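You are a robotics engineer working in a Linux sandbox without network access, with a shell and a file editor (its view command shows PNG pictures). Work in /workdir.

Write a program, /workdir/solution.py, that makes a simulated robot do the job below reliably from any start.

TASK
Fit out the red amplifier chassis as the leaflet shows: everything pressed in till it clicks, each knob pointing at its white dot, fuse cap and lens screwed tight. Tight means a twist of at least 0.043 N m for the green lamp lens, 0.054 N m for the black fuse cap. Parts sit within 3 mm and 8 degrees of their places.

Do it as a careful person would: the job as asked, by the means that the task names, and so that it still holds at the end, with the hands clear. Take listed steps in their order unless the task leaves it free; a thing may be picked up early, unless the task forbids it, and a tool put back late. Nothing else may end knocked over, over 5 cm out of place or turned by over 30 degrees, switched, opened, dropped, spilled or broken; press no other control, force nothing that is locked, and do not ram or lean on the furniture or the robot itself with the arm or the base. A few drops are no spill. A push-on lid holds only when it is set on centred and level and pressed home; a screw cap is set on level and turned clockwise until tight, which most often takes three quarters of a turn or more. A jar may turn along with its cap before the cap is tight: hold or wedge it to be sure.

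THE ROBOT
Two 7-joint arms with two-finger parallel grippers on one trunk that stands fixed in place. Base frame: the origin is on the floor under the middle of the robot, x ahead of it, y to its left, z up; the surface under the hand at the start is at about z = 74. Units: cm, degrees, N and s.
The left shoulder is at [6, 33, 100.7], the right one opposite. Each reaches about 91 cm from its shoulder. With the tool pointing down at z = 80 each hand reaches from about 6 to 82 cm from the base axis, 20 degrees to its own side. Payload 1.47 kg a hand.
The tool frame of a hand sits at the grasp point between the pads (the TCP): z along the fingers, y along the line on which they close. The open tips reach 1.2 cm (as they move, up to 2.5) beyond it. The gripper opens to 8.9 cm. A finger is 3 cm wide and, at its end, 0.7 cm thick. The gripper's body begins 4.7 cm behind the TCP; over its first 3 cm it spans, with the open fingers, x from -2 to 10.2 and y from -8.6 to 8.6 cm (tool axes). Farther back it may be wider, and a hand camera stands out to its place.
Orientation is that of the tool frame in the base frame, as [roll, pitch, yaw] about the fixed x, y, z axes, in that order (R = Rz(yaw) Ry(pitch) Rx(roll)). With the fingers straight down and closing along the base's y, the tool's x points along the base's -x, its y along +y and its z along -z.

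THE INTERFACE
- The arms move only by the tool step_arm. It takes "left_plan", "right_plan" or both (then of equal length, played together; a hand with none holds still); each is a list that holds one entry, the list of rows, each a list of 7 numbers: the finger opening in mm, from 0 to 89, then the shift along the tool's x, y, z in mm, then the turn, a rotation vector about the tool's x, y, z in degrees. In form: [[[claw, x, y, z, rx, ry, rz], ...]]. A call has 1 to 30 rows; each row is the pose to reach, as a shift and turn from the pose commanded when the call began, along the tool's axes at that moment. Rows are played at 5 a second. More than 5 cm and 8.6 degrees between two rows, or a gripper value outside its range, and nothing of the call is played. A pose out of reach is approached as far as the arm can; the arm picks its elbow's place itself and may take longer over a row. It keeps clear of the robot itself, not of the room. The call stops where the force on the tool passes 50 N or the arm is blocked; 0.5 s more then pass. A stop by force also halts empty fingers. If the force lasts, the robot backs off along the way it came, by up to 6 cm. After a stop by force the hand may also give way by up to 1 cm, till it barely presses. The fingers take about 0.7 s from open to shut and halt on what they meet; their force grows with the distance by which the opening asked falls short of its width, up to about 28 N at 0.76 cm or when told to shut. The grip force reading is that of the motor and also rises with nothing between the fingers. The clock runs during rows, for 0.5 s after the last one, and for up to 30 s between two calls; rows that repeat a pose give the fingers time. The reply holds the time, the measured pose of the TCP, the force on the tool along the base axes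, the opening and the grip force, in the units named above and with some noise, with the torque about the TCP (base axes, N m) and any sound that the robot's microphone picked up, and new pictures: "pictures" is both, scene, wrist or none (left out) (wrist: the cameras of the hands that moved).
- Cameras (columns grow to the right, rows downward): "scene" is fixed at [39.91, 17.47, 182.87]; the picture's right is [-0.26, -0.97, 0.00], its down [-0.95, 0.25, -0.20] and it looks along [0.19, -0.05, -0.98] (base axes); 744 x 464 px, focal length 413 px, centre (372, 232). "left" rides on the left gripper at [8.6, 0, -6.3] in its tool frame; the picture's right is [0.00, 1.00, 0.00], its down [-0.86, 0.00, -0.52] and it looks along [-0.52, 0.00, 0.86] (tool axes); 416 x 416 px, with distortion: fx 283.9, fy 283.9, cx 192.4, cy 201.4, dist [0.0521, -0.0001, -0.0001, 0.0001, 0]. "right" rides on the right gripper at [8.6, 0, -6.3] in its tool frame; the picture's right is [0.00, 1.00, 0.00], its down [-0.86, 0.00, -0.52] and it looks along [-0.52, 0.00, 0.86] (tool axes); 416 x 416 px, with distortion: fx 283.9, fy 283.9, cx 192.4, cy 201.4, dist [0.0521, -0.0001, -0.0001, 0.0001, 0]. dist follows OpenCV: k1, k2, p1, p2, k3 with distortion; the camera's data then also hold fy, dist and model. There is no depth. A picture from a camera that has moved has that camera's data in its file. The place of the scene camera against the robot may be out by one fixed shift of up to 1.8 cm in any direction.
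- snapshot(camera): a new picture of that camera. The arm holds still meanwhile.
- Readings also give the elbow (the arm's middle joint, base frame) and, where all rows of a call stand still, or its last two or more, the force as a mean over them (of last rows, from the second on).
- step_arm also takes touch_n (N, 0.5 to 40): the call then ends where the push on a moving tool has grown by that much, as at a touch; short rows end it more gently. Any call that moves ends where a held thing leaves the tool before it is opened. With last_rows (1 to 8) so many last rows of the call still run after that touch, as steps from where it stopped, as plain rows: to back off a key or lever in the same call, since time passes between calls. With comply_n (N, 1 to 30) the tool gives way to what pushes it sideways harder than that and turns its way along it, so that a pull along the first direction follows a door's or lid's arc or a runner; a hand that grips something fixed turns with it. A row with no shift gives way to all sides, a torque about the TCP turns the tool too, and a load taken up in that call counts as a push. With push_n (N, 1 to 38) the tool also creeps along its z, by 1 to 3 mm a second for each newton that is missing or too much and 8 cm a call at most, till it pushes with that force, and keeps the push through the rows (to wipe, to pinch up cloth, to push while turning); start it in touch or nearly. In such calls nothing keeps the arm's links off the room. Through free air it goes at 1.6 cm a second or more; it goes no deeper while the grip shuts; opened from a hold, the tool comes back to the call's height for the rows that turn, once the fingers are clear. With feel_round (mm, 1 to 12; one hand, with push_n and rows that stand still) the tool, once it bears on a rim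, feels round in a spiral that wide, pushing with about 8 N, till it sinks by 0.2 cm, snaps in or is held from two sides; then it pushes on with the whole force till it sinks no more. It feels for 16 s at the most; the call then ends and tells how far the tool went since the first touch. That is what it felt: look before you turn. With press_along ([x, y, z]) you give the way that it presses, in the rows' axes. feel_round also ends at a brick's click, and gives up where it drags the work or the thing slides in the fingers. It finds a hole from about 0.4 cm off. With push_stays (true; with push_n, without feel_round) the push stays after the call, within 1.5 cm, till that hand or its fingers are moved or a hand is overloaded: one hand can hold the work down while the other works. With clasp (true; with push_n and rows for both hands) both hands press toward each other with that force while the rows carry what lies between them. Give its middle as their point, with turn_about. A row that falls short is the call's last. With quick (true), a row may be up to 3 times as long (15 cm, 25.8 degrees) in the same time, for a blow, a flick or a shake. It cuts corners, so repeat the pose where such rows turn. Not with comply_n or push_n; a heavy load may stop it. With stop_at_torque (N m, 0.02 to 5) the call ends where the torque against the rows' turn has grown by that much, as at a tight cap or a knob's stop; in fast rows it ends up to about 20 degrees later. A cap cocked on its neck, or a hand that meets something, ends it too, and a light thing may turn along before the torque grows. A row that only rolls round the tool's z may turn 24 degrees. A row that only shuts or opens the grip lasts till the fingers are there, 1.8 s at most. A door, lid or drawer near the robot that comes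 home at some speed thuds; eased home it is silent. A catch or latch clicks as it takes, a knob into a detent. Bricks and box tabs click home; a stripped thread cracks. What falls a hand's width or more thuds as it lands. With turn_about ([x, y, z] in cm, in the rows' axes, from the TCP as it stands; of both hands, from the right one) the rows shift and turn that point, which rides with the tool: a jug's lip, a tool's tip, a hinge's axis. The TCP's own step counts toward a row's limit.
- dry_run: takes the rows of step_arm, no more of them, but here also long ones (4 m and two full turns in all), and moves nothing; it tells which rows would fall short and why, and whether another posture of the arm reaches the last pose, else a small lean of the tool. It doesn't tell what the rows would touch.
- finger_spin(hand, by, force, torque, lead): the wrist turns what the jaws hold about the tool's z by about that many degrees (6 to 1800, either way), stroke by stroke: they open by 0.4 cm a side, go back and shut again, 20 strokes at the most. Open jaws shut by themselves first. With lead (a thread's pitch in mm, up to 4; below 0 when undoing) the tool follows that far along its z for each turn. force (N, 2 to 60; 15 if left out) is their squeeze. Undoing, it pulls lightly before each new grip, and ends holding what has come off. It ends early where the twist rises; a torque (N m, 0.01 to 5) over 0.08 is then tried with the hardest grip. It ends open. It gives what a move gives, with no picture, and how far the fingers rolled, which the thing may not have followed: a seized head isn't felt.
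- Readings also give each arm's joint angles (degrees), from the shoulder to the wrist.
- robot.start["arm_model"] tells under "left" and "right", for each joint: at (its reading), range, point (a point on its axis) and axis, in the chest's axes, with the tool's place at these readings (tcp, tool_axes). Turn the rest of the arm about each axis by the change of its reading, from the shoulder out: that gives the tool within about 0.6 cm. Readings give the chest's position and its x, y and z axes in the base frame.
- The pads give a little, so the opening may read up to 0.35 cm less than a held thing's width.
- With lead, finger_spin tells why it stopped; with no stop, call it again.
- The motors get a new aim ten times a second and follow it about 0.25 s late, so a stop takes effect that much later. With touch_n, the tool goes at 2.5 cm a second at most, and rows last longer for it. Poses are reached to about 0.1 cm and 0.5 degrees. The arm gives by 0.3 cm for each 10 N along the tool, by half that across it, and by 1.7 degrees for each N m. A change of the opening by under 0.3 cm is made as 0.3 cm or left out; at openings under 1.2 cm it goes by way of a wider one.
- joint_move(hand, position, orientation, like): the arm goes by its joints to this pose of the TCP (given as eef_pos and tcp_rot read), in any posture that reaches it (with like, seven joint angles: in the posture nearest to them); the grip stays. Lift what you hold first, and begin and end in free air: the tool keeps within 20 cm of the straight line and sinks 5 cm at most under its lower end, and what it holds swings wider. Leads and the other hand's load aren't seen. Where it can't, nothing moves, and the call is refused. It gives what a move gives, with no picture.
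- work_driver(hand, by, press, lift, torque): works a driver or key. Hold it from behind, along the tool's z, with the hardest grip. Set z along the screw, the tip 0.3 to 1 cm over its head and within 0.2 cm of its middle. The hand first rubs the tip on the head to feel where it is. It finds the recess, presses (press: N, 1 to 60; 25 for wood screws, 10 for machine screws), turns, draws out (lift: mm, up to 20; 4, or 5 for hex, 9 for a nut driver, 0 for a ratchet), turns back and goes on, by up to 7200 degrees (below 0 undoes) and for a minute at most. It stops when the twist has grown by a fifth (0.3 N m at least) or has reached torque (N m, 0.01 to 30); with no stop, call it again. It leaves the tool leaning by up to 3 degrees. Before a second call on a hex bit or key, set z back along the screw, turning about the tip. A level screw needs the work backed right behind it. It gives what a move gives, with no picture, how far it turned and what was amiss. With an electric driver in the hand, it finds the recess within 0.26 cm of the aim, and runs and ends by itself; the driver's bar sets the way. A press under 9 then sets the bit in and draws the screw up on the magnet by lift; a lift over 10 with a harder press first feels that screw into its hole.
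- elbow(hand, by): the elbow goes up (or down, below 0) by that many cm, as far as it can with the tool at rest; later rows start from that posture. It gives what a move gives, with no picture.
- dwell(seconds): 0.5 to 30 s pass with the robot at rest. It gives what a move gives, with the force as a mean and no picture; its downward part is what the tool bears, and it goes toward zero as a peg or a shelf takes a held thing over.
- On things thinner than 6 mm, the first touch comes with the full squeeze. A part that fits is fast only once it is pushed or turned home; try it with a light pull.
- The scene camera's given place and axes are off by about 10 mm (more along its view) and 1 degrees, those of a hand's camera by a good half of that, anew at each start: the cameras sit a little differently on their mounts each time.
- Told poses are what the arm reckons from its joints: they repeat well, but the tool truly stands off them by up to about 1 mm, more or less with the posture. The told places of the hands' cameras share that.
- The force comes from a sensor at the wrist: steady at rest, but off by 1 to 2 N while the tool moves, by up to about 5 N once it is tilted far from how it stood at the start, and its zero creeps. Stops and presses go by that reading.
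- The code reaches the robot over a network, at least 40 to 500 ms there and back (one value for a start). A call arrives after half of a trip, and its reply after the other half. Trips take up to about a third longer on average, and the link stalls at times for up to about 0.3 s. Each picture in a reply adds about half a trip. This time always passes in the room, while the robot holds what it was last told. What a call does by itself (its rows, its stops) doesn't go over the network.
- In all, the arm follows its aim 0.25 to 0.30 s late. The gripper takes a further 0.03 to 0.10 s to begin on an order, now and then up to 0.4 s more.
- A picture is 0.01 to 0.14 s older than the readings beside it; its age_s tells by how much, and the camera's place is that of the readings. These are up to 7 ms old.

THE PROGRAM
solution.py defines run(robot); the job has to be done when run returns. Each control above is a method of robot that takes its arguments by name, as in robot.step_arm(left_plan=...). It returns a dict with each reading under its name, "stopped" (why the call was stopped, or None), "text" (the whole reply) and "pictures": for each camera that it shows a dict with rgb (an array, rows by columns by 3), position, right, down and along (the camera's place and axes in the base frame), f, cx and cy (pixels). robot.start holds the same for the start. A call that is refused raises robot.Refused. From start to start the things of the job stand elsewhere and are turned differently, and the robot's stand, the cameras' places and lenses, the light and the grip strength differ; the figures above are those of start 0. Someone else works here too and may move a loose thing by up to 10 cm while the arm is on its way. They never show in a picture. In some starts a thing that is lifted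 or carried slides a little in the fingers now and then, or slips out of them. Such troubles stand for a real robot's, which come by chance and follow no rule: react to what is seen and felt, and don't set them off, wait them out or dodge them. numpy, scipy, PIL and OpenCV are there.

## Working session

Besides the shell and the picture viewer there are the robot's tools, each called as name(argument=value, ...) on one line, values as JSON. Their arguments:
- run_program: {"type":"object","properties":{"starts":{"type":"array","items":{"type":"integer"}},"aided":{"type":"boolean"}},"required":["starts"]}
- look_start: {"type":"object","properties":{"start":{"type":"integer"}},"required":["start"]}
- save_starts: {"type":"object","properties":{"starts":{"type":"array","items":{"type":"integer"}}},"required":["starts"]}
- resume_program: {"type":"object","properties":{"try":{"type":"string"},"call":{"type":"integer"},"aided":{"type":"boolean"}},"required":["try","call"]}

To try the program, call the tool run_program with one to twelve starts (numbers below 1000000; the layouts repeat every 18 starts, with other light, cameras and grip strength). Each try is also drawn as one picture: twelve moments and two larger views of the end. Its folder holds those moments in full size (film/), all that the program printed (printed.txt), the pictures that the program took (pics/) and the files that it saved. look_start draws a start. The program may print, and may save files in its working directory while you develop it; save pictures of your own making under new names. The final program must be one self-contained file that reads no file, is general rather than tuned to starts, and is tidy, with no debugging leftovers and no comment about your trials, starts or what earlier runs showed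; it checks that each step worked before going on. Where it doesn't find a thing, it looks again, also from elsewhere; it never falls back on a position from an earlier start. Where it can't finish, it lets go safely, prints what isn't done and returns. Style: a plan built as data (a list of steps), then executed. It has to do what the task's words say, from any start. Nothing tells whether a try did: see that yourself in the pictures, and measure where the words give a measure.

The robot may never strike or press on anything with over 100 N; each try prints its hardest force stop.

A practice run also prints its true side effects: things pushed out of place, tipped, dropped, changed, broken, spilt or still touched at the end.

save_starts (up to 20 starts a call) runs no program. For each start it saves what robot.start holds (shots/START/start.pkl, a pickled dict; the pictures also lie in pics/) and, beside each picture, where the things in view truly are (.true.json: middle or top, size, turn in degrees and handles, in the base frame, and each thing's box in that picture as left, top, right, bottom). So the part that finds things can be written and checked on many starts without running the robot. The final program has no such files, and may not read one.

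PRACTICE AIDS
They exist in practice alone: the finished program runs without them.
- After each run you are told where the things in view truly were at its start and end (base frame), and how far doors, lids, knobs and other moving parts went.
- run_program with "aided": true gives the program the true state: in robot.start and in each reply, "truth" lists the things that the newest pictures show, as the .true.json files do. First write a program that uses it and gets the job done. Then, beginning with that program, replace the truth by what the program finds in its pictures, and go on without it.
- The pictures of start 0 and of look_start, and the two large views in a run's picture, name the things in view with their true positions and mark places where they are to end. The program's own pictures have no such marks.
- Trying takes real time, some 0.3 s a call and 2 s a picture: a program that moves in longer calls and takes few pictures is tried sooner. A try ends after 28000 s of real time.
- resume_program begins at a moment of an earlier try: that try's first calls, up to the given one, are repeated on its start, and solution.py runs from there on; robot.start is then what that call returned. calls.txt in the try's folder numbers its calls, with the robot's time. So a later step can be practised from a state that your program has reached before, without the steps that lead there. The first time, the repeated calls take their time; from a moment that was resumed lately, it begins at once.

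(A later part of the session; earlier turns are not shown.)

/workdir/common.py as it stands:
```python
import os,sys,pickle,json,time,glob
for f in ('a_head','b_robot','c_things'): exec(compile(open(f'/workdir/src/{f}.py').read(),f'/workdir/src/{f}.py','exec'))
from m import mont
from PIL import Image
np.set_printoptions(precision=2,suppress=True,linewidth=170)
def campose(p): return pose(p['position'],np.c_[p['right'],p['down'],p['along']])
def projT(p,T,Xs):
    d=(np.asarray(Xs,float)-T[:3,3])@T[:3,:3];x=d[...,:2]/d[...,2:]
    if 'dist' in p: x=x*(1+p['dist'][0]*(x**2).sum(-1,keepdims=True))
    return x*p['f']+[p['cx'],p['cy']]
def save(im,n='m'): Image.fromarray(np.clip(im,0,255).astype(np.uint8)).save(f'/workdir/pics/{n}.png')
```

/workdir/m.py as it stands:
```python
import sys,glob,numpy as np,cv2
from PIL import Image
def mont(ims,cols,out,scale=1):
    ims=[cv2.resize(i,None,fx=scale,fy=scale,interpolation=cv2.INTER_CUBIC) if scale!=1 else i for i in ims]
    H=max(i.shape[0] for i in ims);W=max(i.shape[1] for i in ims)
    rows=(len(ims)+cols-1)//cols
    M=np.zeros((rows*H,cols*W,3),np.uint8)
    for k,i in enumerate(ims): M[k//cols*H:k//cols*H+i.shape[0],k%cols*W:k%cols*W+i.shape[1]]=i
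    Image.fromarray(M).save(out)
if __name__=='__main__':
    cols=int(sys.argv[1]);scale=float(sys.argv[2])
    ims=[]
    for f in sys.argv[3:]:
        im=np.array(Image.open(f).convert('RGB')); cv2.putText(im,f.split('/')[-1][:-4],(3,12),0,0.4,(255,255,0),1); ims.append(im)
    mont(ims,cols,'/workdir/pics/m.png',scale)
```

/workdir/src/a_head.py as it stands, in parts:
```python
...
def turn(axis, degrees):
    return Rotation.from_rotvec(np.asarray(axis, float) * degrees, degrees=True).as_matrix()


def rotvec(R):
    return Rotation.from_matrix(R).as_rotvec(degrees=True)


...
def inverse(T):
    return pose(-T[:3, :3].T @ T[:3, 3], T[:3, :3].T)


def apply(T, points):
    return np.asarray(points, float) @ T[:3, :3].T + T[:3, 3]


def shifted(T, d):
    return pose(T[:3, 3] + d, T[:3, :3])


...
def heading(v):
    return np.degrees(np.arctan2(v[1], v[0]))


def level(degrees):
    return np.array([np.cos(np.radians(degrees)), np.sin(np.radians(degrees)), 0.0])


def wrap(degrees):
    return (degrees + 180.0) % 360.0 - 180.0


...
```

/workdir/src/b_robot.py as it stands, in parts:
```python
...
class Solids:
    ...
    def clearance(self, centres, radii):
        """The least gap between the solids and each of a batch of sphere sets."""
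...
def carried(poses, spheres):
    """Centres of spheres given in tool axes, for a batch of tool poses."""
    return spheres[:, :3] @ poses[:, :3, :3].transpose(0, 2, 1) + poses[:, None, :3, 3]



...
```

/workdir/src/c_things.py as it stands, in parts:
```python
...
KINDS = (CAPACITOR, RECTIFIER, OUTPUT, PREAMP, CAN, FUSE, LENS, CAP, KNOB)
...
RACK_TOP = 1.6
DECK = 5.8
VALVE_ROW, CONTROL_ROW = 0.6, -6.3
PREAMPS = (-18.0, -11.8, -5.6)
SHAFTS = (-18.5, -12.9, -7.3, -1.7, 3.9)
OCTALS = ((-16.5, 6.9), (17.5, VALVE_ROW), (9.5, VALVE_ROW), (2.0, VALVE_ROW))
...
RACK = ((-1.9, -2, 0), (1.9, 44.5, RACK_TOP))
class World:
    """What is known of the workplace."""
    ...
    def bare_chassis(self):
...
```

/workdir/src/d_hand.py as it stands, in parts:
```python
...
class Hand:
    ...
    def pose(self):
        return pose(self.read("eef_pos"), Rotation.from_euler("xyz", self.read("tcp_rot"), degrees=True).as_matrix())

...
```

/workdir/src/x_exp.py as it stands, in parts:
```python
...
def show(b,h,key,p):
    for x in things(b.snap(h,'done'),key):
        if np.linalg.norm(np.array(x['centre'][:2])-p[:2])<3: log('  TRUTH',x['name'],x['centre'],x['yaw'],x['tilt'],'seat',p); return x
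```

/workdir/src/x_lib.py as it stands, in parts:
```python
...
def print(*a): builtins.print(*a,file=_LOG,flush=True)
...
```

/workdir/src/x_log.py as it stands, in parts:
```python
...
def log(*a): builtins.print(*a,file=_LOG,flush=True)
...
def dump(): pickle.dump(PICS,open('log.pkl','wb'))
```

View /workdir/pics/m.png

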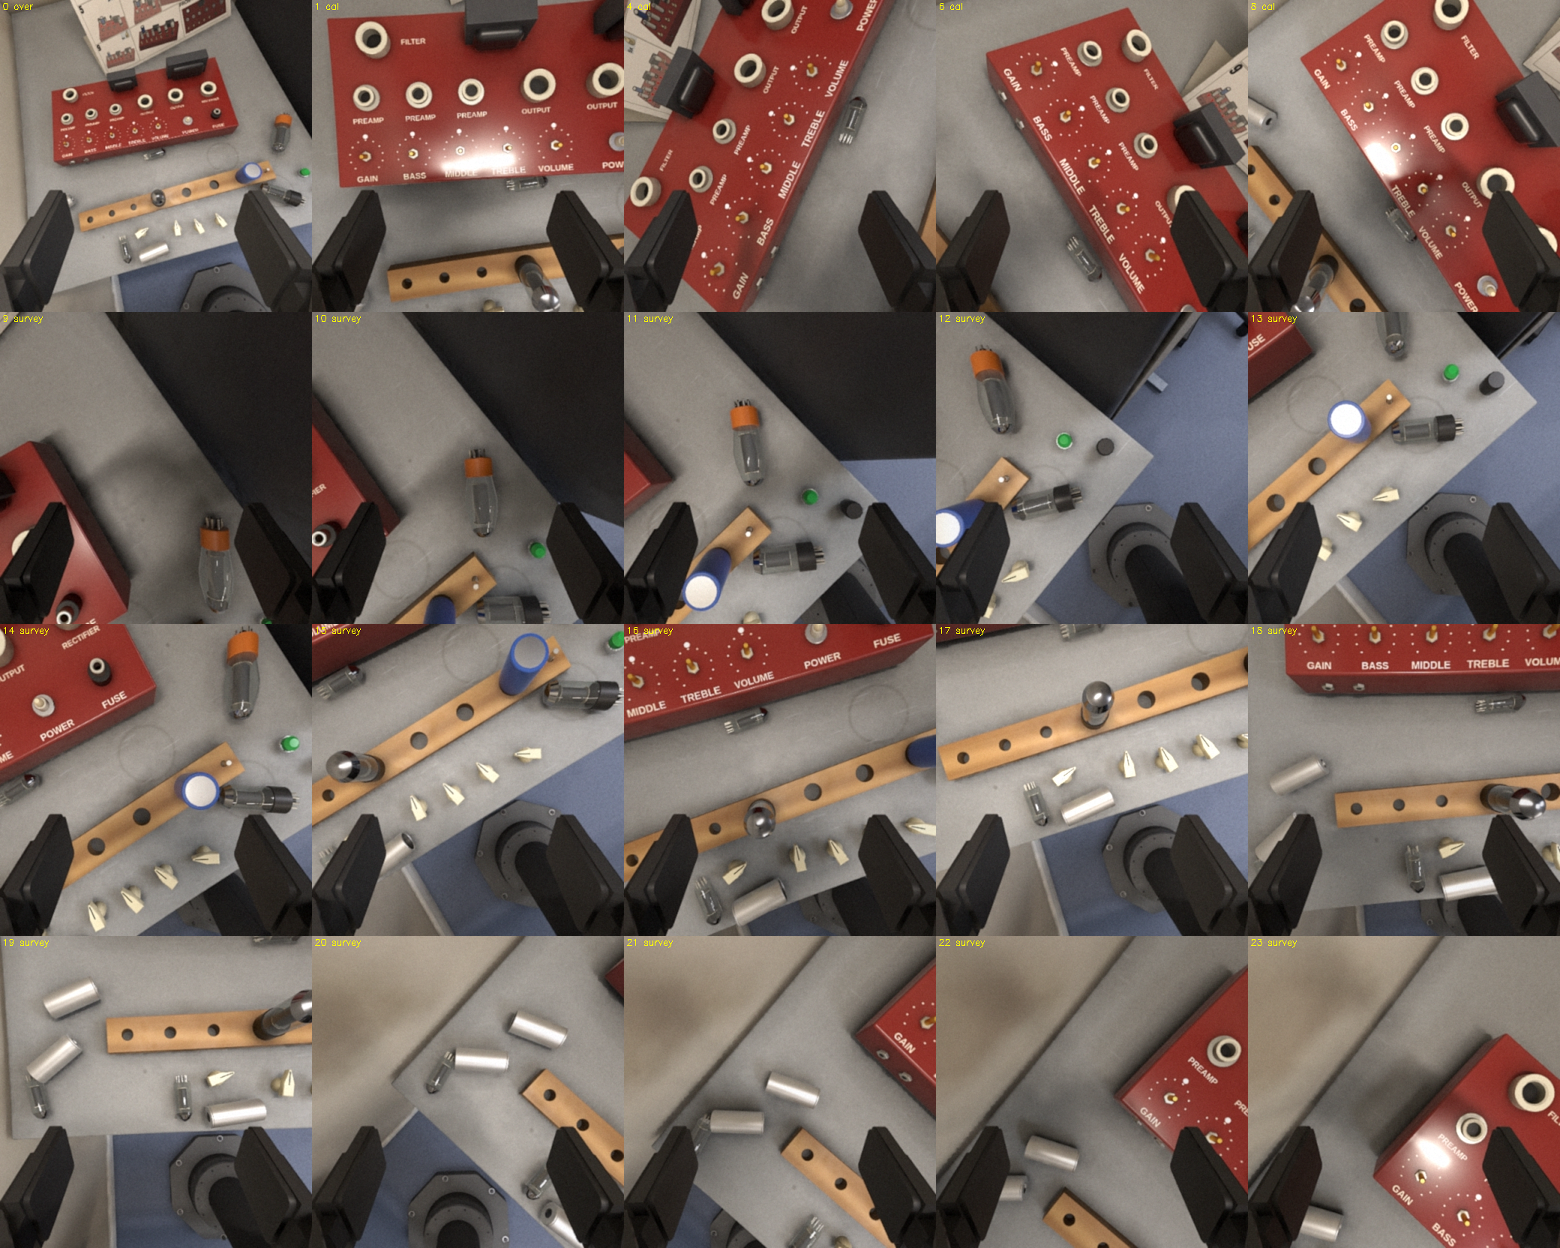

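```bash
cd /workdir && python3 - <<'E'
from common import *
ims=[]
for s in (18,19,20,21,23,24,25,26,27,34):
    L=pickle.load(open(f'runs/018_start{s}/log.pkl','rb')); im=np.array(L[0]['pic']['rgb']); cv2.putText(im,str(s),(3,12),0,0.4,(255,255,0),1); ims.append(im)
mont(ims,4,'pics/m.png')
E
```

```text
(no output)
```

View /workdir/pics/m.png

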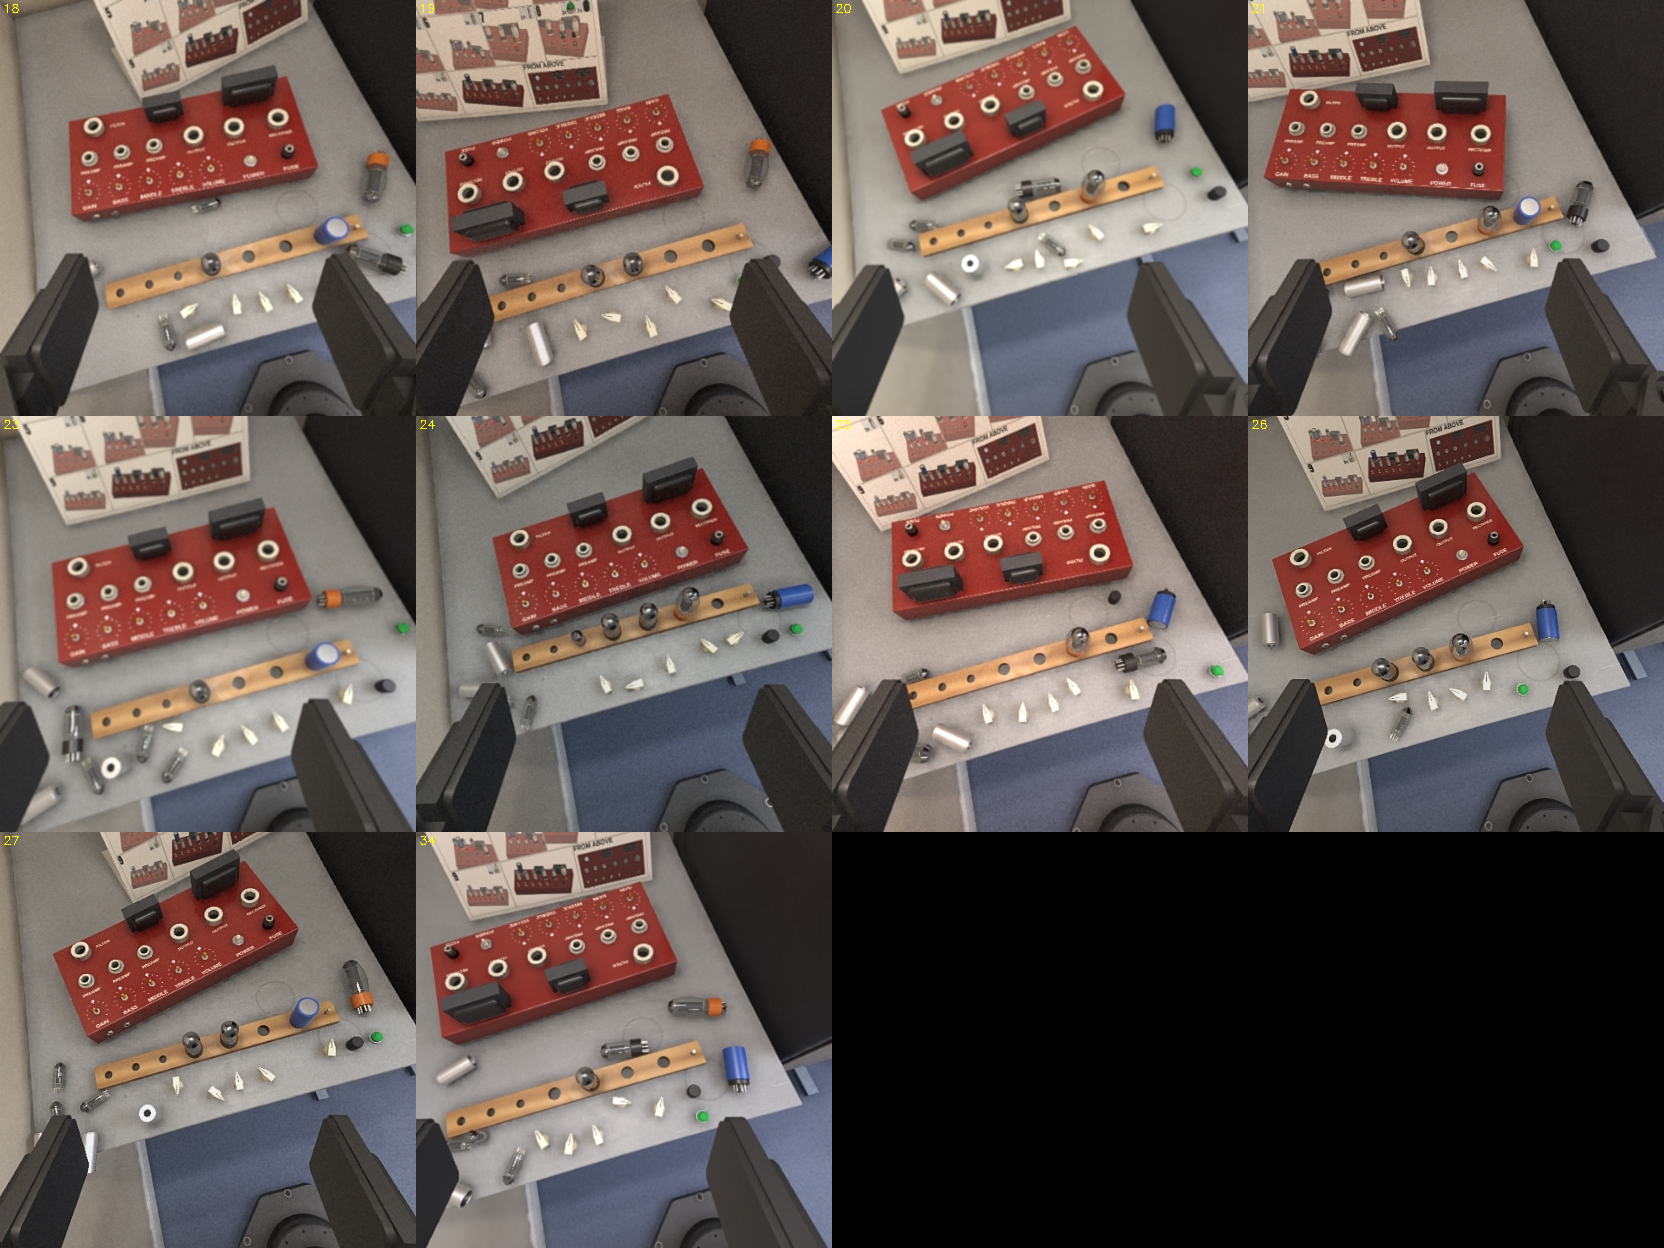

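```bash
cd /workdir && cat > src/f_view.py <<'E'


# ---------------------------------------------------------------- pictures

def blur(image, sigma):
    return cv2.GaussianBlur(image, (0, 0), sigma)


def ramp(value, zero, one):
    return np.clip((value - zero) / (one - zero), 0, 1)


def sample(image, pixels):
    """The image's values at any array of pixel positions; zero outside."""
    count = pixels.size // 2
    grid = np.resize(pixels.astype(np.float32), (count // 1024 + 1, 1024, 2))
    values = cv2.remap(image.astype(np.float32, copy=False), grid, None, cv2.INTER_LINEAR)
    return values.reshape(-1, *image.shape[2:])[:count].reshape(pixels.shape[:-1] + image.shape[2:])


def ring(radius, count, z=0.0):
    angles = np.arange(count) * 2 * np.pi / count
    return np.c_[radius * np.cos(angles), radius * np.sin(angles), np.full(count, z)]


def lattice(*axes):
    return np.stack(np.meshgrid(*axes, indexing="ij"), -1).reshape(-1, len(axes)).astype(float)


def nudged(frame, changes, pivot=(0, 0, 0)):
    """The frame after each of these level moves (x, y, turn about the upright through its point pivot)."""
    changes = np.atleast_2d(changes)
    centre = apply(frame, pivot)
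    moves = np.tile(np.eye(4), (len(changes), 1, 1))
    moves[:, :3, :3] = Rotation.from_rotvec(np.outer(changes[:, 2], Z), degrees=True).as_matrix()
    moves[:, :3, 3] = centre - moves[:, :3, :3] @ centre + changes * (1, 1, 0)
    return moves @ frame


def settle(score, frame, shift, spin, rounds, pivot=(0, 0, 0)):
    """Climbs to the best frame nearby, on a grid that is halved in each round."""
    steps = np.arange(-2, 3)
    grid = lattice(steps * shift, steps * shift, steps * spin if spin else [0])
    for n in range(rounds):
        frames = nudged(frame, grid / 2 ** n, pivot)
        scores = score(frames)
        frame = frames[np.argmax(scores)]
    return frame, scores.max()


class View:
    """A picture of a hand's camera; mount is how that camera really sits against its told place."""

    def __init__(self, picture, mount):
        self.told = pose(picture["position"], np.c_[picture["right"], picture["down"], picture["along"]])
        self.camera = self.told @ mount
        self.focal, self.bulge = picture["f"], picture["dist"][0]
        self.centre = np.array([picture["cx"], picture["cy"]])
        self.logs = np.log(np.asarray(picture["rgb"], np.float32) + 12)
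        red, green, blue = np.moveaxis(blur(self.logs, 0.8), 2, 0)
        self.red = ramp(red - green, 0.45, 0.75) * ramp(green - blue, 0.55, 0.35)
        self.wood = ramp(red - blue, 0.4, 0.6) * ramp(red - green, 0.7, 0.55)
        peaks = blur(self.logs[..., 1], 0.9) - blur(self.logs[..., 1], 2.5)
        self.specks = np.tanh(peaks / 0.15) * ramp(blur(self.red, 3), 0.1, 0.3)

    def project(self, points, camera=None):
        camera = (self.camera if camera is None else camera).astype(points.dtype)
        local = (points - camera[:3, 3]) @ camera[:3, :3]
        flat = local[..., :2] / np.maximum(local[..., 2:], 1e-3)
        spread = np.minimum(flat[..., :1] ** 2 + flat[..., 1:] ** 2, 4)
        return np.clip(flat * (1 + self.bulge * spread) * self.focal + self.centre.astype(points.dtype), -3000, 3000)

    def read(self, image, frames, points):
        """The image's values at these points of each frame."""
        return sample(image, self.project(carried(frames, points)))

    def trace(self, pixels, height):
        """The points at this height that the pixels show."""
        flat = seen = (np.asarray(pixels, float) - self.centre) / self.focal
        for _ in range(3):
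            flat = seen / (1 + self.bulge * (flat ** 2).sum(-1, keepdims=True))
        rays = np.c_[flat, np.ones(len(flat))] @ self.camera[:3, :3].T
        return self.camera[:3, 3] + rays * (height - self.camera[2, 3]) / np.minimum(rays[:, 2:], -0.01)


# ---------------------------------------------------------------- finding the chassis and the rack

def chassis_pattern():
    """Points of the chassis with their weights: plus where it is red, minus where it is not."""
    deck = lattice(np.linspace(-21.3, 21.3, 29), np.linspace(-9.3, 9.3, 13), [DECK])
    deck = deck[World(np.eye(4), np.eye(4)).bare_chassis().clearance(deck[:, None] + Z, np.zeros(1)) > 0.99]
    around = np.r_[lattice((-22.7, 22.7), np.linspace(-9, 9, 13), [DECK]), lattice(np.linspace(-21, 21, 29), (-10.7, 10.7), [DECK])]
    posts = [ring(1.2, 6, 7.1) + (*at, 0) for at in OCTALS] + [ring(0.7, 6, 6.7) + (x, VALVE_ROW, 0) for x in PREAMPS]
    posts += [lattice(np.linspace(10, 17.4, 6), (6.5, 8), [11]), lattice(np.linspace(-5, 0.4, 6), (6.5, 8), [9.8])]
    groups = [(deck, 1.0), (around, -0.3), (np.concatenate(posts), -0.7)]
    return np.concatenate([np.c_[points, np.full(len(points), weight / len(points))] for points, weight in groups])


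def rack_pattern():
    """Points of the rack with their weights: plus where it is wood, minus where it is not."""
    (left, start, _), (right, end, _) = RACK
    top = lattice((left + 0.4, right - 0.4), np.linspace(start + 0.4, end - 0.4, 30), [RACK_TOP])
    ends = lattice(np.linspace(-1.4, 1.4, 6), (start + 0.4, end - 0.4), [RACK_TOP])
    around = lattice((left - 0.7, right + 0.7), np.linspace(start, end, 20), [RACK_TOP])
    beyond = lattice(np.linspace(-1.4, 1.4, 6), (start - 0.7, end + 0.7), [RACK_TOP])
    holes = np.concatenate([ring(0.3, 4, RACK_TOP) + (0, y, 0) for kind in KINDS for y in kind.holes])
    groups = [(top, 0.85), (ends, 0.15), (around, -0.35), (beyond, -0.15), (holes, -0.5)]
    return np.concatenate([np.c_[points, np.full(len(points), weight / len(points))] for points, weight in groups])


def find_pattern(view, image, pattern, height, yaws):
    """The frame on the bench where the pattern fits the image's largest patches best, and how well."""
    count, _, stats, centres = cv2.connectedComponentsWithStats((blur(image, 2) > 0.3).astype(np.uint8))
    middle = np.r_[pattern[:, :2].mean(0), 0]
    best, soft = (None, 0.0), blur(image, 2.5)
    for n in 1 + np.argsort(-stats[1:count, cv2.CC_STAT_AREA])[:2]:
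        at = view.trace([centres[n]], height + pattern[0, 2])[0]
        steps = np.arange(-12, 12.1, 1.5)
        frames = nudged(pose((*(at - middle)[:2], height)), lattice(steps, steps, yaws), middle)
        scores = view.read(soft, frames, pattern) @ pattern[:, 3]
        for k in np.argsort(-scores)[:6]:
            found = settle(lambda f: view.read(image, f, pattern) @ pattern[:, 3], frames[k], 0.6, 1.5, 4, middle)
            best = max(best, found, key=lambda b: b[1])
    return best


DIAL = np.r_[[1.95 * level(90 + a) for a in np.linspace(-135, 135, 11) if a], [2.36 * Y]]
DOTS = np.concatenate([DIAL + (x, CONTROL_ROW, DECK) for x in SHAFTS])


def spot_dots(view, chassis, reach):
    """The dots of the dials that the view shows, and their pixels, with the chassis up to reach from this frame."""
    steps, soft = np.arange(-reach, reach + 0.01, 0.1), blur(view.specks, 0.7)
    frames = nudged(chassis, lattice(steps, steps, np.linspace(-1.5, 1.5, 9) * reach), DOTS.mean(0))
    best = frames[np.argmax(view.read(soft, frames, DOTS).sum(1))]
    best = settle(lambda f: view.read(view.specks, f, DOTS).sum(1), best, 0.05, 0.3, 2, DOTS.mean(0))[0]
    expected = pixels = view.project(apply(best, DOTS))
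    window = lattice(np.arange(-2, 2.1, 0.5), np.arange(-2, 2.1, 0.5))
    for _ in range(3):
        weights = np.maximum(sample(view.specks, pixels[:, None] + window), 0) ** 2 + 1e-9
        pixels = pixels + weights @ window / weights.sum(1, keepdims=True)
    seen = (sample(view.specks, pixels) > 0.25) & (np.linalg.norm(pixels - expected, axis=1) < 1.5)
    return DOTS[seen], pixels[seen]


def fit_dots(views, chassis, mount, reach, calibrate=False):
    """The chassis's frame, and on request the camera's mount, that explain the dots best; None if too few show."""
    sights = [(view, *spot_dots(view, chassis, reach)) for view in views]
    sights = [sight for sight in sights if len(sight[1]) >= 16]
    if len(sights) < (5 if calibrate else 1):
        return None
    free = 1.0 if calibrate else 1e-4
    spread = np.r_[50, 50, 50, 0.1 * free, np.full(6, free), np.full(3 * len(sights), 0.03)]

    def unpack(v):
        return shifted(nudged(chassis, v[:3])[0], v[3] * Z), mount @ pose(v[4:7], turn(v[7:10], 1))

    def misses(v):
        frame, seat = unpack(v)
        out = [(view.project(apply(frame, dots), shifted(view.told @ seat, slack)) - pixels).ravel()
               for (view, dots, pixels), slack in zip(sights, v[10:].reshape(-1, 3))]
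        return np.concatenate(out)

    def costs(v):
        miss = misses(v * spread)
        return np.r_[miss / (1 + miss ** 2) ** 0.25, v]

    v = least_squares(costs, np.zeros(len(spread))).x * spread
    return unpack(v) if np.median(np.abs(misses(v))) < 0.5 else None
E
cat > common.py <<'E'
import os,sys,pickle,json,time,glob
for f in ('a_head','b_robot','c_things','f_view','g_parts'):
    if os.path.exists(f'/workdir/src/{f}.py'): exec(compile(open(f'/workdir/src/{f}.py').read(),f'/workdir/src/{f}.py','exec'))
from m import mont
from PIL import Image
np.set_printoptions(precision=2,suppress=True,linewidth=170)
STARTS=(18,19,20,21,23,24,25,26,27,34)
def save(im,n='m'): Image.fromarray(np.clip(im,0,255).astype(np.uint8)).save(f'/workdir/pics/{n}.png')
E
cat > v1.py <<'E'
from common import *
CP,RP=chassis_pattern(),rack_pattern(); out={}
for s in STARTS:
    L=pickle.load(open(f'runs/018_start{s}/log.pkl','rb')); t=L[-1]['truth']; t0=time.time()
    c=[x for x in t if 'chassis' in x['name']][0]; f=[x for e in L for x in e['truth'] if 'cartridge' in x['name']][0]
    v=View(L[0]['pic'],np.eye(4))
    C,sc=find_pattern(v,v.red,CP,74,np.arange(0,360,6)); B,sb=find_pattern(v,v.wood,RP,74,np.arange(-20,21,4))
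    print(s,'coarse',C[:2,3]-c['centre'][:2],wrap(heading(C[:3,0])-c['yaw']).round(1),sc.round(2),'rack',B[:2,3]-f['centre'][:2],heading(B[:3,0]).round(1),sb.round(2),end=' ')
    M=np.eye(4)
    for reach in (2.4,0.4):
        V=[View(e['pic'],M) for e in L if e['tag']=='cal']
        n=[len(spot_dots(x,C,reach)[0]) for x in V]
        C,M=fit_dots(V,C,M,reach,True)
    v=View(L[0]['pic'],M); B,sb=find_pattern(v,v.wood,RP,C[2,3],np.arange(-20,21,4))
    print(n,'\n    fine',C[:3,3]-(c['centre'][:2]+[74]),wrap(heading(C[:3,0])-c['yaw']).round(1),'mount',M[:3,3],rotvec(M[:3,:3]),'rack',B[:2,3]-f['centre'][:2],heading(B[:3,0]).round(1),round(time.time()-t0,1))
    out[s]=(M,C,pose((*f['centre'][:2],C[2,3])))
pickle.dump(out,open('cal.pkl','wb'))
E
python3 v1.py
```

```text
18 coarse [-0.07 -0.96] -0.6 0.91 rack [0.22 5.63] 0.0 0.36 [30, 32, 53, 55, 55, 55, 55, 35] 
    fine [-0.05  0.02  0.  ] -0.2 mount [-0.41  0.36 -0.42] [ 0.08 -0.51 -0.08] rack [0.05 5.99] -0.2 3.2
19 coarse [0.37 0.14] 0.5 0.89 rack [ 0.21 -0.33] 0.4 0.65 [44, 37, 50, 55, 54, 55, 55, 45] 
    fine [-0.01  0.04 -0.04] 0.4 mount [-0.05  0.43  0.56] [ 0.14 -0.09  0.29] rack [-0.02  0.24] 0.0 2.8
20 coarse [0.93 0.89] -0.2 0.76 rack [0.95 0.36] 0.9 0.64 [53, 53, 51, 54, 52, 19, 53, 53] 
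    fine [ 0.32 -0.12 -0.28] -0.5 mount [0.26 0.2  0.26] [0.27 0.73 0.43] rack [ 0.56 -0.59] 0.3 2.9
21 coarse [0.79 0.65] -0.6 0.92 rack [ 1.09 -0.05] 0.8 0.45 [29, 27, 51, 49, 55, 55, 55, 44] 
    fine [-0.19 -0.12  0.09] -0.3 mount [-0.02  0.11 -0.58] [-0.54  0.6   0.24] rack [-0.06  0.35] 0.2 2.7
23 coarse [-0.67  1.37] -0.2 0.88 rack [-0.62  0.78] 0.4 0.52 Traceback (most recent call last):
  File "/workdir/v1.py", line 13, in <module>
    C,M=fit_dots(V,C,M,reach,True)
    ^^^
TypeError: cannot unpack non-iterable NoneType object
```

```bash
cd /workdir && python3 - <<'E'
from common import *
ims=[]
for s,i in ((23,3),(20,3),(18,0)):
    L=pickle.load(open(f'runs/018_start{s}/log.pkl','rb')); v=View(L[i]['pic'],np.eye(4))
    ims+=[np.array(L[i]['pic']['rgb']), np.dstack([(v.specks*127+128) if i else v.wood*255]*3).astype(np.uint8)]
mont(ims,3,'pics/m.png',1.2)
E
```

```text
(no output)
```

View /workdir/pics/m.png

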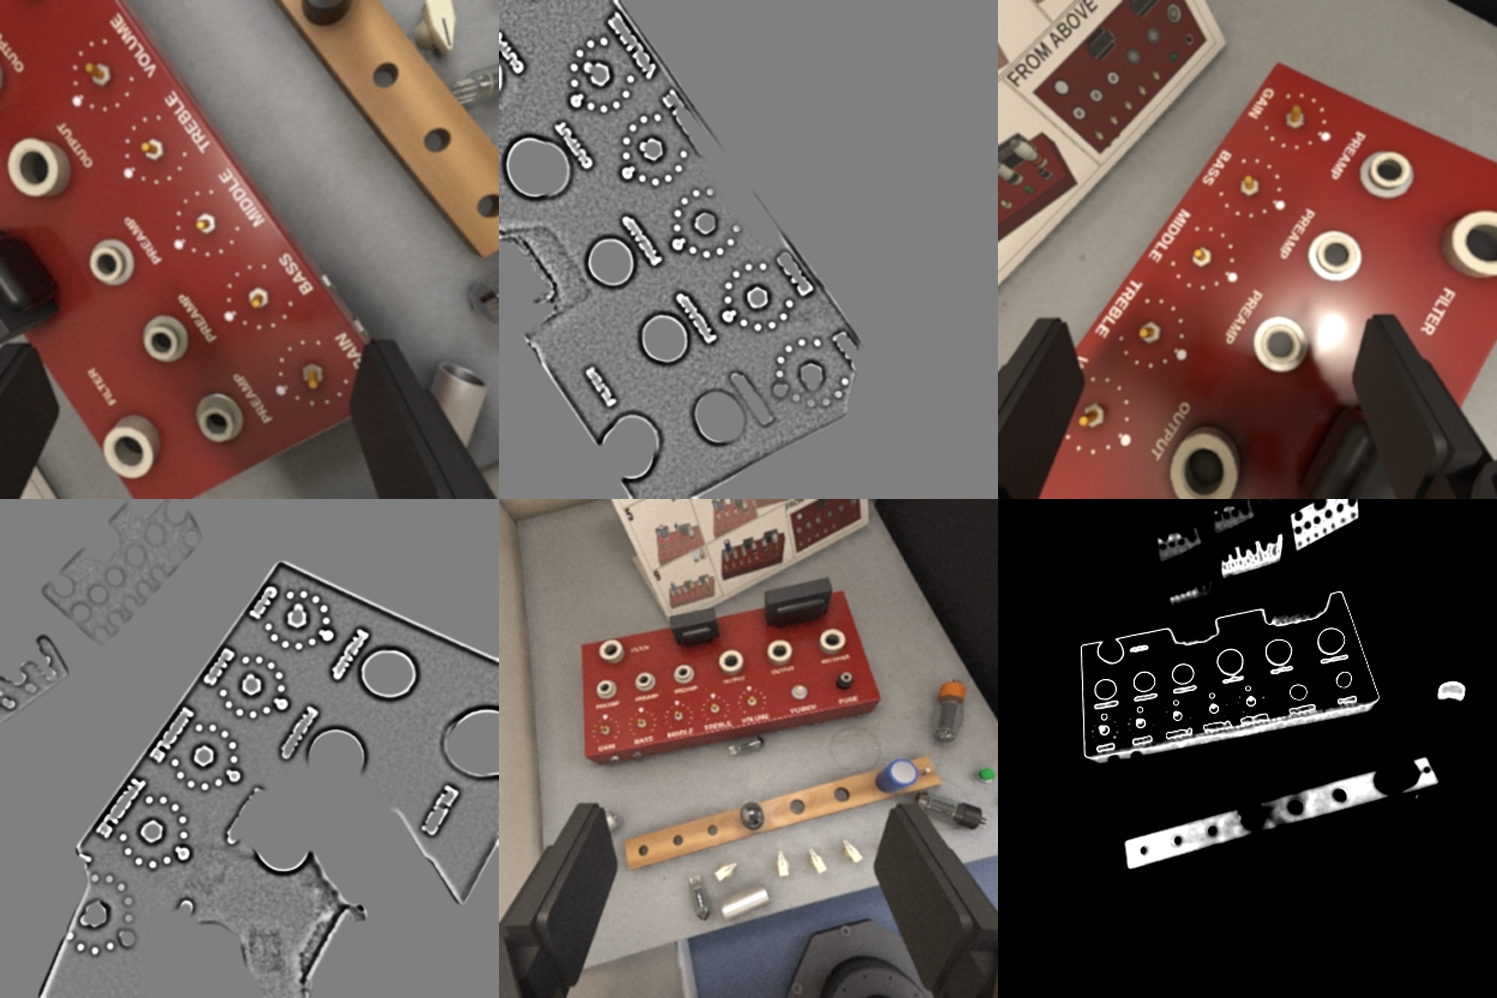

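```bash
cd /workdir && cat > v2.py <<'E'
from common import *
CP=chassis_pattern()
for s in STARTS:
    L=pickle.load(open(f'runs/018_start{s}/log.pkl','rb')); t=L[-1]['truth']
    c=[x for x in t if 'chassis' in x['name']][0]; C=pose(c['centre'][:2]+[74],turn(Z,c['yaw']))
    V=[View(e['pic'],np.eye(4)) for e in L if e['tag']=='cal']; S=[(v,*spot_dots(v,C,2.4)) for v in V]
    f0=V[0].focal
    for mode in (0,1):
        def res(x,split=False):
            F=shifted(nudged(C,x[:3])[0],x[3]*Z); M=pose(x[4:7],turn(x[7:10],1)); o=[]
            for v,d,p in S:
                v.focal=f0*(1+mode*x[10]); o.append((v.project(apply(F,d*[1+mode*x[11],1,1]),v.told@M)-p))
            return o if split else np.concatenate(o).ravel()
        r=least_squares(res,np.zeros(12),loss='cauchy',f_scale=1)
        print(s if not mode else '  ',r.x[:10],r.x[10:]*100,[float(np.median(np.linalg.norm(o,axis=1)).round(1)) for o in res(r.x,1)], (c['size'],f0,V[0].bulge,L[1]['pic']['fy']) if not mode else '')
E
python3 v2.py
```

```text
18 [-0.05  0.03 -0.06  0.05 -0.37  0.33 -0.44 -0.05 -0.57 -0.23] [0. 0.] [0.6, 0.7, 0.2, 1.0, 0.5, 0.4, 0.5, 0.5] ([44.0, 20.0, 11.0], 283.9, np.float64(0.0521), 283.9)
   [-0.05 -0.03 -0.01  0.05 -0.28  0.36 -1.96  0.01 -0.76 -0.28] [5.92 0.85] [0.7, 0.4, 0.2, 1.2, 0.5, 0.2, 0.3, 0.6] 
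19 [ 0.04  0.06  0.1  -0.09 -0.05  0.49  0.61  0.31 -0.1   0.47] [0. 0.] [0.3, 0.3, 0.1, 0.3, 0.3, 0.3, 0.2, 0.2] ([44.0, 20.0, 11.0], 283.9, np.float64(0.0521), 283.9)
   [ 0.04  0.05  0.13 -0.08 -0.07  0.51  0.12  0.35 -0.05  0.45] [ 2.41 -0.19] [0.2, 0.3, 0.1, 0.3, 0.3, 0.3, 0.2, 0.2] 
20 [ 0.12 -0.24  1.28 -0.04  0.23  0.21  0.03  0.26  0.55 -1.31] [0. 0.] [2.0, 1.2, 0.3, 0.8, 0.8, 10.0, 0.3, 0.2] ([44.0, 20.0, 11.0], 283.9, np.float64(0.0521), 283.9)
   [ 0.19 -0.22  1.06 -0.25  0.13  0.34 -1.2   0.56  0.79 -1.09] [6.36 0.2 ] [2.0, 0.9, 0.3, 0.5, 1.2, 9.0, 0.3, 0.2] 
21 [-0.17 -0.12 -0.23  0.1   0.09 -0.   -0.56 -0.81  0.36  0.11] [0. 0.] [0.2, 0.2, 0.3, 0.4, 0.5, 0.2, 0.9, 0.4] ([44.0, 20.0, 11.0], 283.9, np.float64(0.0521), 283.9)
   [-0.16 -0.11 -0.24  0.1   0.04 -0.01 -0.06 -0.84  0.49  0.13] [-2.2  -0.01] [0.2, 0.2, 0.3, 0.4, 0.5, 0.2, 0.9, 0.3] 
23 [-0.17  0.01  0.01  0.    0.67 -0.26  0.66  0.64  0.64  0.4 ] [0. 0.] [0.3, 0.1, 0.3, 0.3, 0.2, 0.2, 0.3, 0.3] ([44.0, 20.0, 11.0], 283.9, np.float64(0.0521), 283.9)
   [-0.16  0.04  0.03 -0.01  0.67 -0.24  0.45  0.66  0.62  0.39] [ 1.35 -0.38] [0.4, 0.2, 0.3, 0.3, 0.2, 0.2, 0.3, 0.3] 
24 [-0.09  0.04  0.09  0.09 -0.69  0.12  0.09  0.4  -0.35 -0.26] [0. 0.] [0.6, 0.2, 0.2, 0.2, 0.3, 0.6, 0.3, 0.2] ([44.0, 20.0, 11.0], 283.9, np.float64(0.0521), 283.9)
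   [-0.09  0.03  0.12  0.08 -0.69  0.12 -0.06  0.4  -0.34 -0.29] [0.53 0.16] [0.5, 0.2, 0.2, 0.2, 0.3, 0.5, 0.3, 0.2] 
25 [ 0.02  0.16  0.34  0.07 -0.3   0.26 -0.1   0.69  0.26  0.11] [0. 0.] [0.2, 0.1, 0.2, 0.2, 0.4, 0.1, 0.2, 0.2] ([44.0, 20.0, 11.0], 283.9, np.float64(0.0521), 283.9)
   [ 0.01  0.15  0.35  0.07 -0.3   0.26 -0.16  0.69  0.26  0.1 ] [ 0.34 -0.06] [0.2, 0.1, 0.2, 0.2, 0.4, 0.1, 0.2, 0.2] 
26 [-0.07  0.03  0.31 -0.05  0.14 -0.03 -0.2  -0.33  0.12 -0.31] [0. 0.] [0.2, 0.3, 0.4, 0.3, 0.5, 0.3, 0.3, 0.2] ([44.0, 20.0, 11.0], 283.9, np.float64(0.0521), 283.9)
   [-0.08  0.05  0.3  -0.05  0.14 -0.03 -0.28 -0.33  0.1  -0.3 ] [ 0.68 -0.36] [0.2, 0.3, 0.4, 0.2, 0.5, 0.4, 0.3, 0.2] 
27 [-0.05 -0.21  0.14  0.09 -0.17 -0.74 -0.18 -0.77 -0.26  0.3 ] [0. 0.] [0.2, 0.1, 0.1, 0.3, 0.5, 0.3, 0.2, 0.3] ([44.0, 20.0, 11.0], 283.9, np.float64(0.0521), 283.9)
   [-0.05 -0.19  0.15  0.09 -0.17 -0.74 -0.27 -0.78 -0.26  0.29] [ 0.56 -0.18] [0.2, 0.2, 0.1, 0.3, 0.5, 0.3, 0.2, 0.3] 
34 [ 0.19  0.07 -0.05  0.18  0.92 -0.76  0.9  -1.03  0.26  0.56] [0. 0.] [0.1, 0.1, 0.4, 25.9, 0.3, 0.3, 0.4, 0.3] ([44.0, 20.0, 11.0], 283.9, np.float64(0.0521), 283.9)
   [ 0.2   0.07 -0.1   0.19  0.89 -0.77  0.55 -1.06  0.33  0.61] [ 1.61 -0.08] [0.1, 0.1, 0.4, 25.9, 0.4, 0.3, 0.4, 0.3] 
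```

```bash
cd /workdir && python3 - <<'E'
import re
s=open('src/f_view.py').read()
a=s.index('def spot_dots'); b=s.index('def fit_dots')
s=s[:a]+'''def spot_dots(view, chassis, reach):
    """The dots of the dials that the view shows, and their pixels, with the chassis up to reach from this frame."""
    steps, soft = np.arange(-reach, reach + 0.01, 0.15), blur(view.specks, 1.3)
    frames = nudged(chassis, lattice(steps, steps, np.linspace(-1, 1, 5) * reach), DOTS.mean(0))
    frames = np.concatenate([pose(lift * reach * Z) @ frames for lift in (-0.35, 0, 0.35)])
    best = frames[np.argmax(view.read(soft, frames, DOTS).sum(1))]
    expected = []
    for dial in np.split(DOTS, len(SHAFTS)):
        frame = settle(lambda f: view.read(view.specks, f, dial).sum(1), best, 0.1, 0, 3)[0]
        expected.append(view.project(apply(frame, dial)))
    expected = pixels = np.concatenate(expected)
    window = lattice(np.arange(-2, 2.1, 0.5), np.arange(-2, 2.1, 0.5))
    for _ in range(3):
        weights = sample(view.specks, pixels[:, None] + window) ** 2 + 1e-9
        pixels = pixels + weights @ window / weights.sum(1, keepdims=True)
    seen = (sample(view.specks, pixels) > 0.25) & (np.linalg.norm(pixels - expected, axis=1) < 1.5)
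    seen &= np.repeat(seen.reshape(len(SHAFTS), -1).sum(1) >= 6, len(DIAL))
    return DOTS[seen], pixels[seen]


'''+s[b:]
s=s.replace('''        self.wood = ramp(red - blue, 0.4, 0.6) * ramp(red - green, 0.7, 0.55)
        peaks = blur(self.logs[..., 1], 0.9) - blur(self.logs[..., 1], 2.5)
        self.specks = np.tanh(peaks / 0.15) * ramp(blur(self.red, 3), 0.1, 0.3)
''','''        self.wood = ramp(red - blue, 0.15, 0.3) * ramp(red - green, 0.6, 0.45) * ramp(green - blue, 0.05, 0.15)
        soft = blur(self.logs[..., 1], 1.2)
        xx, xy, yy = (cv2.Sobel(soft, -1, a, 2 - a, scale=0.25) for a in (2, 1, 0))
        self.specks = np.tanh(np.maximum(-(xx + yy) / 2 - np.hypot((xx - yy) / 2, xy), 0) / 0.04)
''')
s=s.replace('''        red, green, blue = np.moveaxis(blur(self.logs, 0.8), 2, 0)
''','''        tint = self.logs - self.logs[..., 1:2]
        grey = (np.abs(tint).max(2) < 0.2) & (self.logs[..., 1] > 4.3)
        self.logs -= np.median(tint[grey], 0) if grey.sum() > 2000 else 0
        red, green, blue = np.moveaxis(blur(self.logs, 0.8), 2, 0)
''')
s=s.replace('''    return unpack(v) if np.median(np.abs(misses(v))) < 0.5 else None''','''    return unpack(v) if np.median(np.abs(misses(v))) < 0.3 + reach / 2 else None''')
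s=s.replace("miss / (1 + miss ** 2) ** 0.25, v]","np.sign(miss) * np.sqrt(np.log1p(miss ** 2)), v]")
open('src/f_view.py','w').write(s)
E
python3 v1.py
```

```text
18 coarse [ 0.06 -1.02] -0.4 0.88 rack [ 0.05 -0.71] -0.4 0.63 [50, 50, 55, 55, 55, 55, 55, 53] 
    fine [-0.05  0.02 -0.01] -0.2 mount [-0.41  0.36 -0.42] [ 0.07 -0.49 -0.05] rack [ 0.27 -0.06] 0.2 2.8
19 coarse [0.34 0.03] 0.7 0.86 rack [ 0.13 -0.3 ] 0.2 0.69 [55, 54, 55, 55, 55, 55, 55, 55] 
    fine [-0.    0.04 -0.04] 0.3 mount [-0.05  0.42  0.56] [ 0.12 -0.1   0.31] rack [0.02 0.04] 0.2 2.4
20 coarse [0.96 0.9 ] -0.2 0.74 rack [0.72 0.71] 0.4 0.68 [54, 55, 54, 55, 52, 54, 55, 55] 
    fine [ 0.57 -0.09 -0.58] -1.7 mount [0.26 0.23 0.54] [0.53 0.87 1.6 ] rack [ 0.26 -0.38] -1.3 2.5
21 coarse [0.79 0.61] -0.4 0.9 rack [0.99 0.48] 0.8 0.55 [49, 44, 52, 44, 55, 55, 55, 53] 
    fine [-0.18 -0.12  0.1 ] -0.3 mount [-0.03  0.12 -0.59] [-0.53  0.64  0.2 ] rack [0.1  0.09] 0.4 2.5
23 coarse [-0.66  1.33] -0.2 0.86 rack [-0.8  1.2] 0.0 0.77 [48, 51, 55, 52, 51, 53, 55, 52] 
    fine [-0.18  0.01  0.05] -0.0 mount [ 0.79 -0.25  0.63] [0.66 0.36 0.36] rack [-0.13 -0.09] -0.2 1.9
24 coarse [-0.58 -0.99] -0.6 0.9 rack [-0.56 -0.99] -0.1 0.64 [41, 48, 55, 52, 55, 55, 52, 50] 
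    fine [-0.09  0.04  0.06] 0.1 mount [-0.68  0.05  0.13] [ 0.24 -0.36 -0.22] rack [-0.   -0.07] 0.2 2.3
25 coarse [-0.71  0.23] 0.8 0.8 rack [-0.31  0.21] 0.4 0.67 [55, 52, 55, 55, 55, 55, 53, 55] 
    fine [-0.01  0.14  0.07] 0.5 mount [-0.28  0.29 -0.1 ] [ 0.75  0.22 -0.06] rack [0.06 0.12] 0.4 2.2
26 coarse [0.24 0.22] -0.4 0.9 rack [0.38 0.55] 0.0 0.57 [48, 49, 53, 54, 55, 51, 52, 50] 
    fine [-0.07  0.03 -0.04] 0.3 mount [ 0.13 -0.01 -0.25] [-0.3   0.14 -0.36] rack [0.21 0.13] 0.4 2.3
27 coarse [-0.27 -0.64] 0.4 0.88 rack [-0.29 -0.76] -0.2 0.61 [47, 51, 55, 51, 55, 50, 55, 52] 
    fine [-0.07 -0.22  0.08] 0.0 mount [-0.13 -0.71 -0.17] [-0.7  -0.36  0.45] rack [-0.37 -0.24] -0.6 2.2
34 coarse [0.51 1.56] 0.4 0.74 rack [0.09 1.47] 0.6 0.77 [55, 55, 55, 55, 53, 55, 44, 52] 
    fine [0.19 0.07 0.09] -0.0 mount [ 0.95 -0.36  1.01] [-0.07  0.16  0.5 ] rack [0.15 0.07] 0.0 2.2
```

```bash
cd /workdir && python3 - <<'E'
from common import *
for s in (20,):
    L=pickle.load(open(f'runs/018_start{s}/log.pkl','rb'))
    for e in L[:9]: print([(x['centre'],x['yaw']) for x in e['truth'] if 'chassis' in x['name']],e['pic']['age_s'],e['q'],(inverse(e['pose'])@View(e['pic'],np.eye(4)).told)[:3,3])
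    c=[x for x in L[-1]['truth'] if 'chassis' in x['name']][0]; C=pose(c['centre'][:2]+[74],turn(Z,c['yaw']))
    M=pose((0.25,0.2,0.1),turn((0.26,0.6,0),1))
    for e in L[1:9]:
        v=View(e['pic'],M); r=fit_dots([v],C,M,2.4); print((inverse(C)@r[0])[:3,3],heading((inverse(C)@r[0])[:3,0]).round(2))
E
cat runs/018_start20/log.txt | head -12; head -c 1500 runs/018_start20/calls.txt
```

```text
[([84.6, 14.7, 79.5], 100.0)] 0.13 [  3.7 -42.4  17.3 145.2   6.2  25.6   0.2] [ 8.71  0.04 -6.31]
[([84.6, 14.7, 79.5], 100.0)] 0.122 [11.5 49.4  6.  68.6 -9.6 19.1  6. ] [ 8.63  0.03 -6.26]
[([84.6, 14.7, 79.5], 100.0)] 0.133 [  7.8  55.7   6.9  55.9  24.3  33.2 -53.8] [ 8.75 -0.03 -6.34]
[([84.6, 14.7, 79.5], 100.0)] 0.122 [  8.   58.2   9.6  56.8  25.4  27.4 -57.6] [ 8.71 -0.02 -6.31]
[([84.6, 14.7, 79.5], 100.0)] 0.118 [   3.2   58.5    5.7   54.8   45.7   40.9 -104.7] [ 8.58  0.01 -6.25]
[([84.6, 14.7, 79.5], 100.0)] 0.113 [ 17.3  50.5   2.8  81.9  28.2  -8.3 -27.6] [ 8.7   0.05 -6.32]
[([84.6, 14.7, 79.5], 100.0)] 0.12 [ 27.9  64.7  -6.1  43.6 -41.3  44.1  99.3] [ 8.29  0.01 -6.15]
[([84.6, 14.7, 79.5], 100.0)] 0.131 [ 21.1  53.1  -5.1  64.7 -34.8  25.5  64. ] [ 8.62  0.04 -6.34]
[([84.6, 14.7, 79.5], 100.0)] 0.133 [ 20.4  55.9  -0.7  54.8 -31.   34.9  56.3] [ 8.64  0.07 -6.34]
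[-0.01 -0.25 -0.  ] -0.05
[-0.15 -0.28 -0.  ] 0.05
[-0.19 -0.23 -0.  ] 0.05
[-0.11 -0.11 -0.  ] 0.05
[-0.2  -0.26 -0.  ] -0.0
[-0.51  0.31 -0.  ] 0.59
[-0.16 -0.2  -0.  ] -0.04
[-0.16 -0.26 -0.  ] -0.07
True
over [66. 16. 74.] [ 46.85  17.33 115.09] [  3.7 -42.4  17.3 145.2   6.2  25.6   0.2] 4.3
cal [91.72  8.85 79.8 ] [84.88 10.85 93.83] [11.5 49.4  6.  68.6 -9.6 19.1  6. ] 2.8
cal [91.72  8.85 79.8 ] [86.07 12.52 92.89] [  7.8  55.7   6.9  55.9  24.3  33.2 -53.8] 2.0
cal [92.07  6.88 79.8 ] [86.37 10.74 90.59] [  8.   58.2   9.6  56.8  25.4  27.4 -57.6] 1.4
cal [91.38 10.82 79.8 ] [85.72 15.93 90.  ] [   3.2   58.5    5.7   54.8   45.7   40.9 -104.7] 3.0
cal [91.72  8.85 79.8 ] [83.39 11.23 89.18] [ 17.3  50.5   2.8  81.9  28.2  -8.3 -27.6] 3.1
cal [92.07  6.88 79.8 ] [84.57  5.5  90.47] [ 27.9  64.7  -6.1  43.6 -41.3  44.1  99.3] 4.1
cal [91.38 10.82 79.8 ] [84.56 10.5  90.64] [ 21.1  53.1  -5.1  64.7 -34.8  25.5  64. ] 1.7
cal [91.72  8.85 79.8 ] [85.02  8.62 92.97] [ 20.4  55.9  -0.7  54.8 -31.   34.9  56.3] 1.1
survey [ 84.5 -16.   74. ] [ 78.1  -11.98  89.94] [28.6 61.4  6.1 53.7 -9.5 21.9  4.8] 2.1
survey [ 74.5 -16.   74. ] [ 71.15 -13.62  91.25] [33.6 51.7  3.4 61.5 -4.4 35.5  2.3] 1.3
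1 1.0 s joint_move
2 2.9 s joint_move
3 4.7 s joint_move
4 5.9 s joint_move
5 8.3 s joint_move
6 10.7 s joint_move
7 10.8 s snapshot
8 12.7 s joint_move
9 14.3 s joint_move
10 14.4 s snapshot
11 16.4 s joint_move
12 16.5 s snapshot
13 17.6 s joint_move
14 17.7 s snapshot
15 19.7 s joint_move
16 21.3 s joint_move
17 21.4 s snapshot
18 23.3 s joint_move
19 25.7 s joint_move
20 25.8 s snapshot
21 28.0 s joint_move
22 30.1 s joint_move
23 31.0 s joint_move
24 31.0 s snapshot
25 32.8 s joint_move
26 32.8 s snapshot
27 34.0 s joint_move
28 34.1 s snapshot
29 35.9 s joint_move
30 36.0 s snapshot
31 37.1 s joint_move
32 37.2 s snapshot
33 38.7 s joint_move
34 38.8 s snapshot
35 40.8 s joint_move
36 40.9 s snapshot
37 42.1 s joint_move
38 42.1 s snapshot
39 44.0 s joint_move
40 44.1 s snapshot
41 46.3 s joint_move
42 46.4 s snapshot
43 48.3 s joint_move
44 48.3 s snapshot
45 49.8 s joint_move
46 49.9 s snapshot
47 51.0 s joint_move
48 51.1 s snapshot
49 52.4 s joint_move
50 52.4 s snapshot
51 55.4 s joint_move
52 55.5 s snapshot
53 57.5 s joint_move
54 57.6 s snapshot
55 58.9 s joint_move
56 59.0 s snapshot
57 60.5 s joint_move
58 60.5 s snapshot
59 60.7 s snapshot
```

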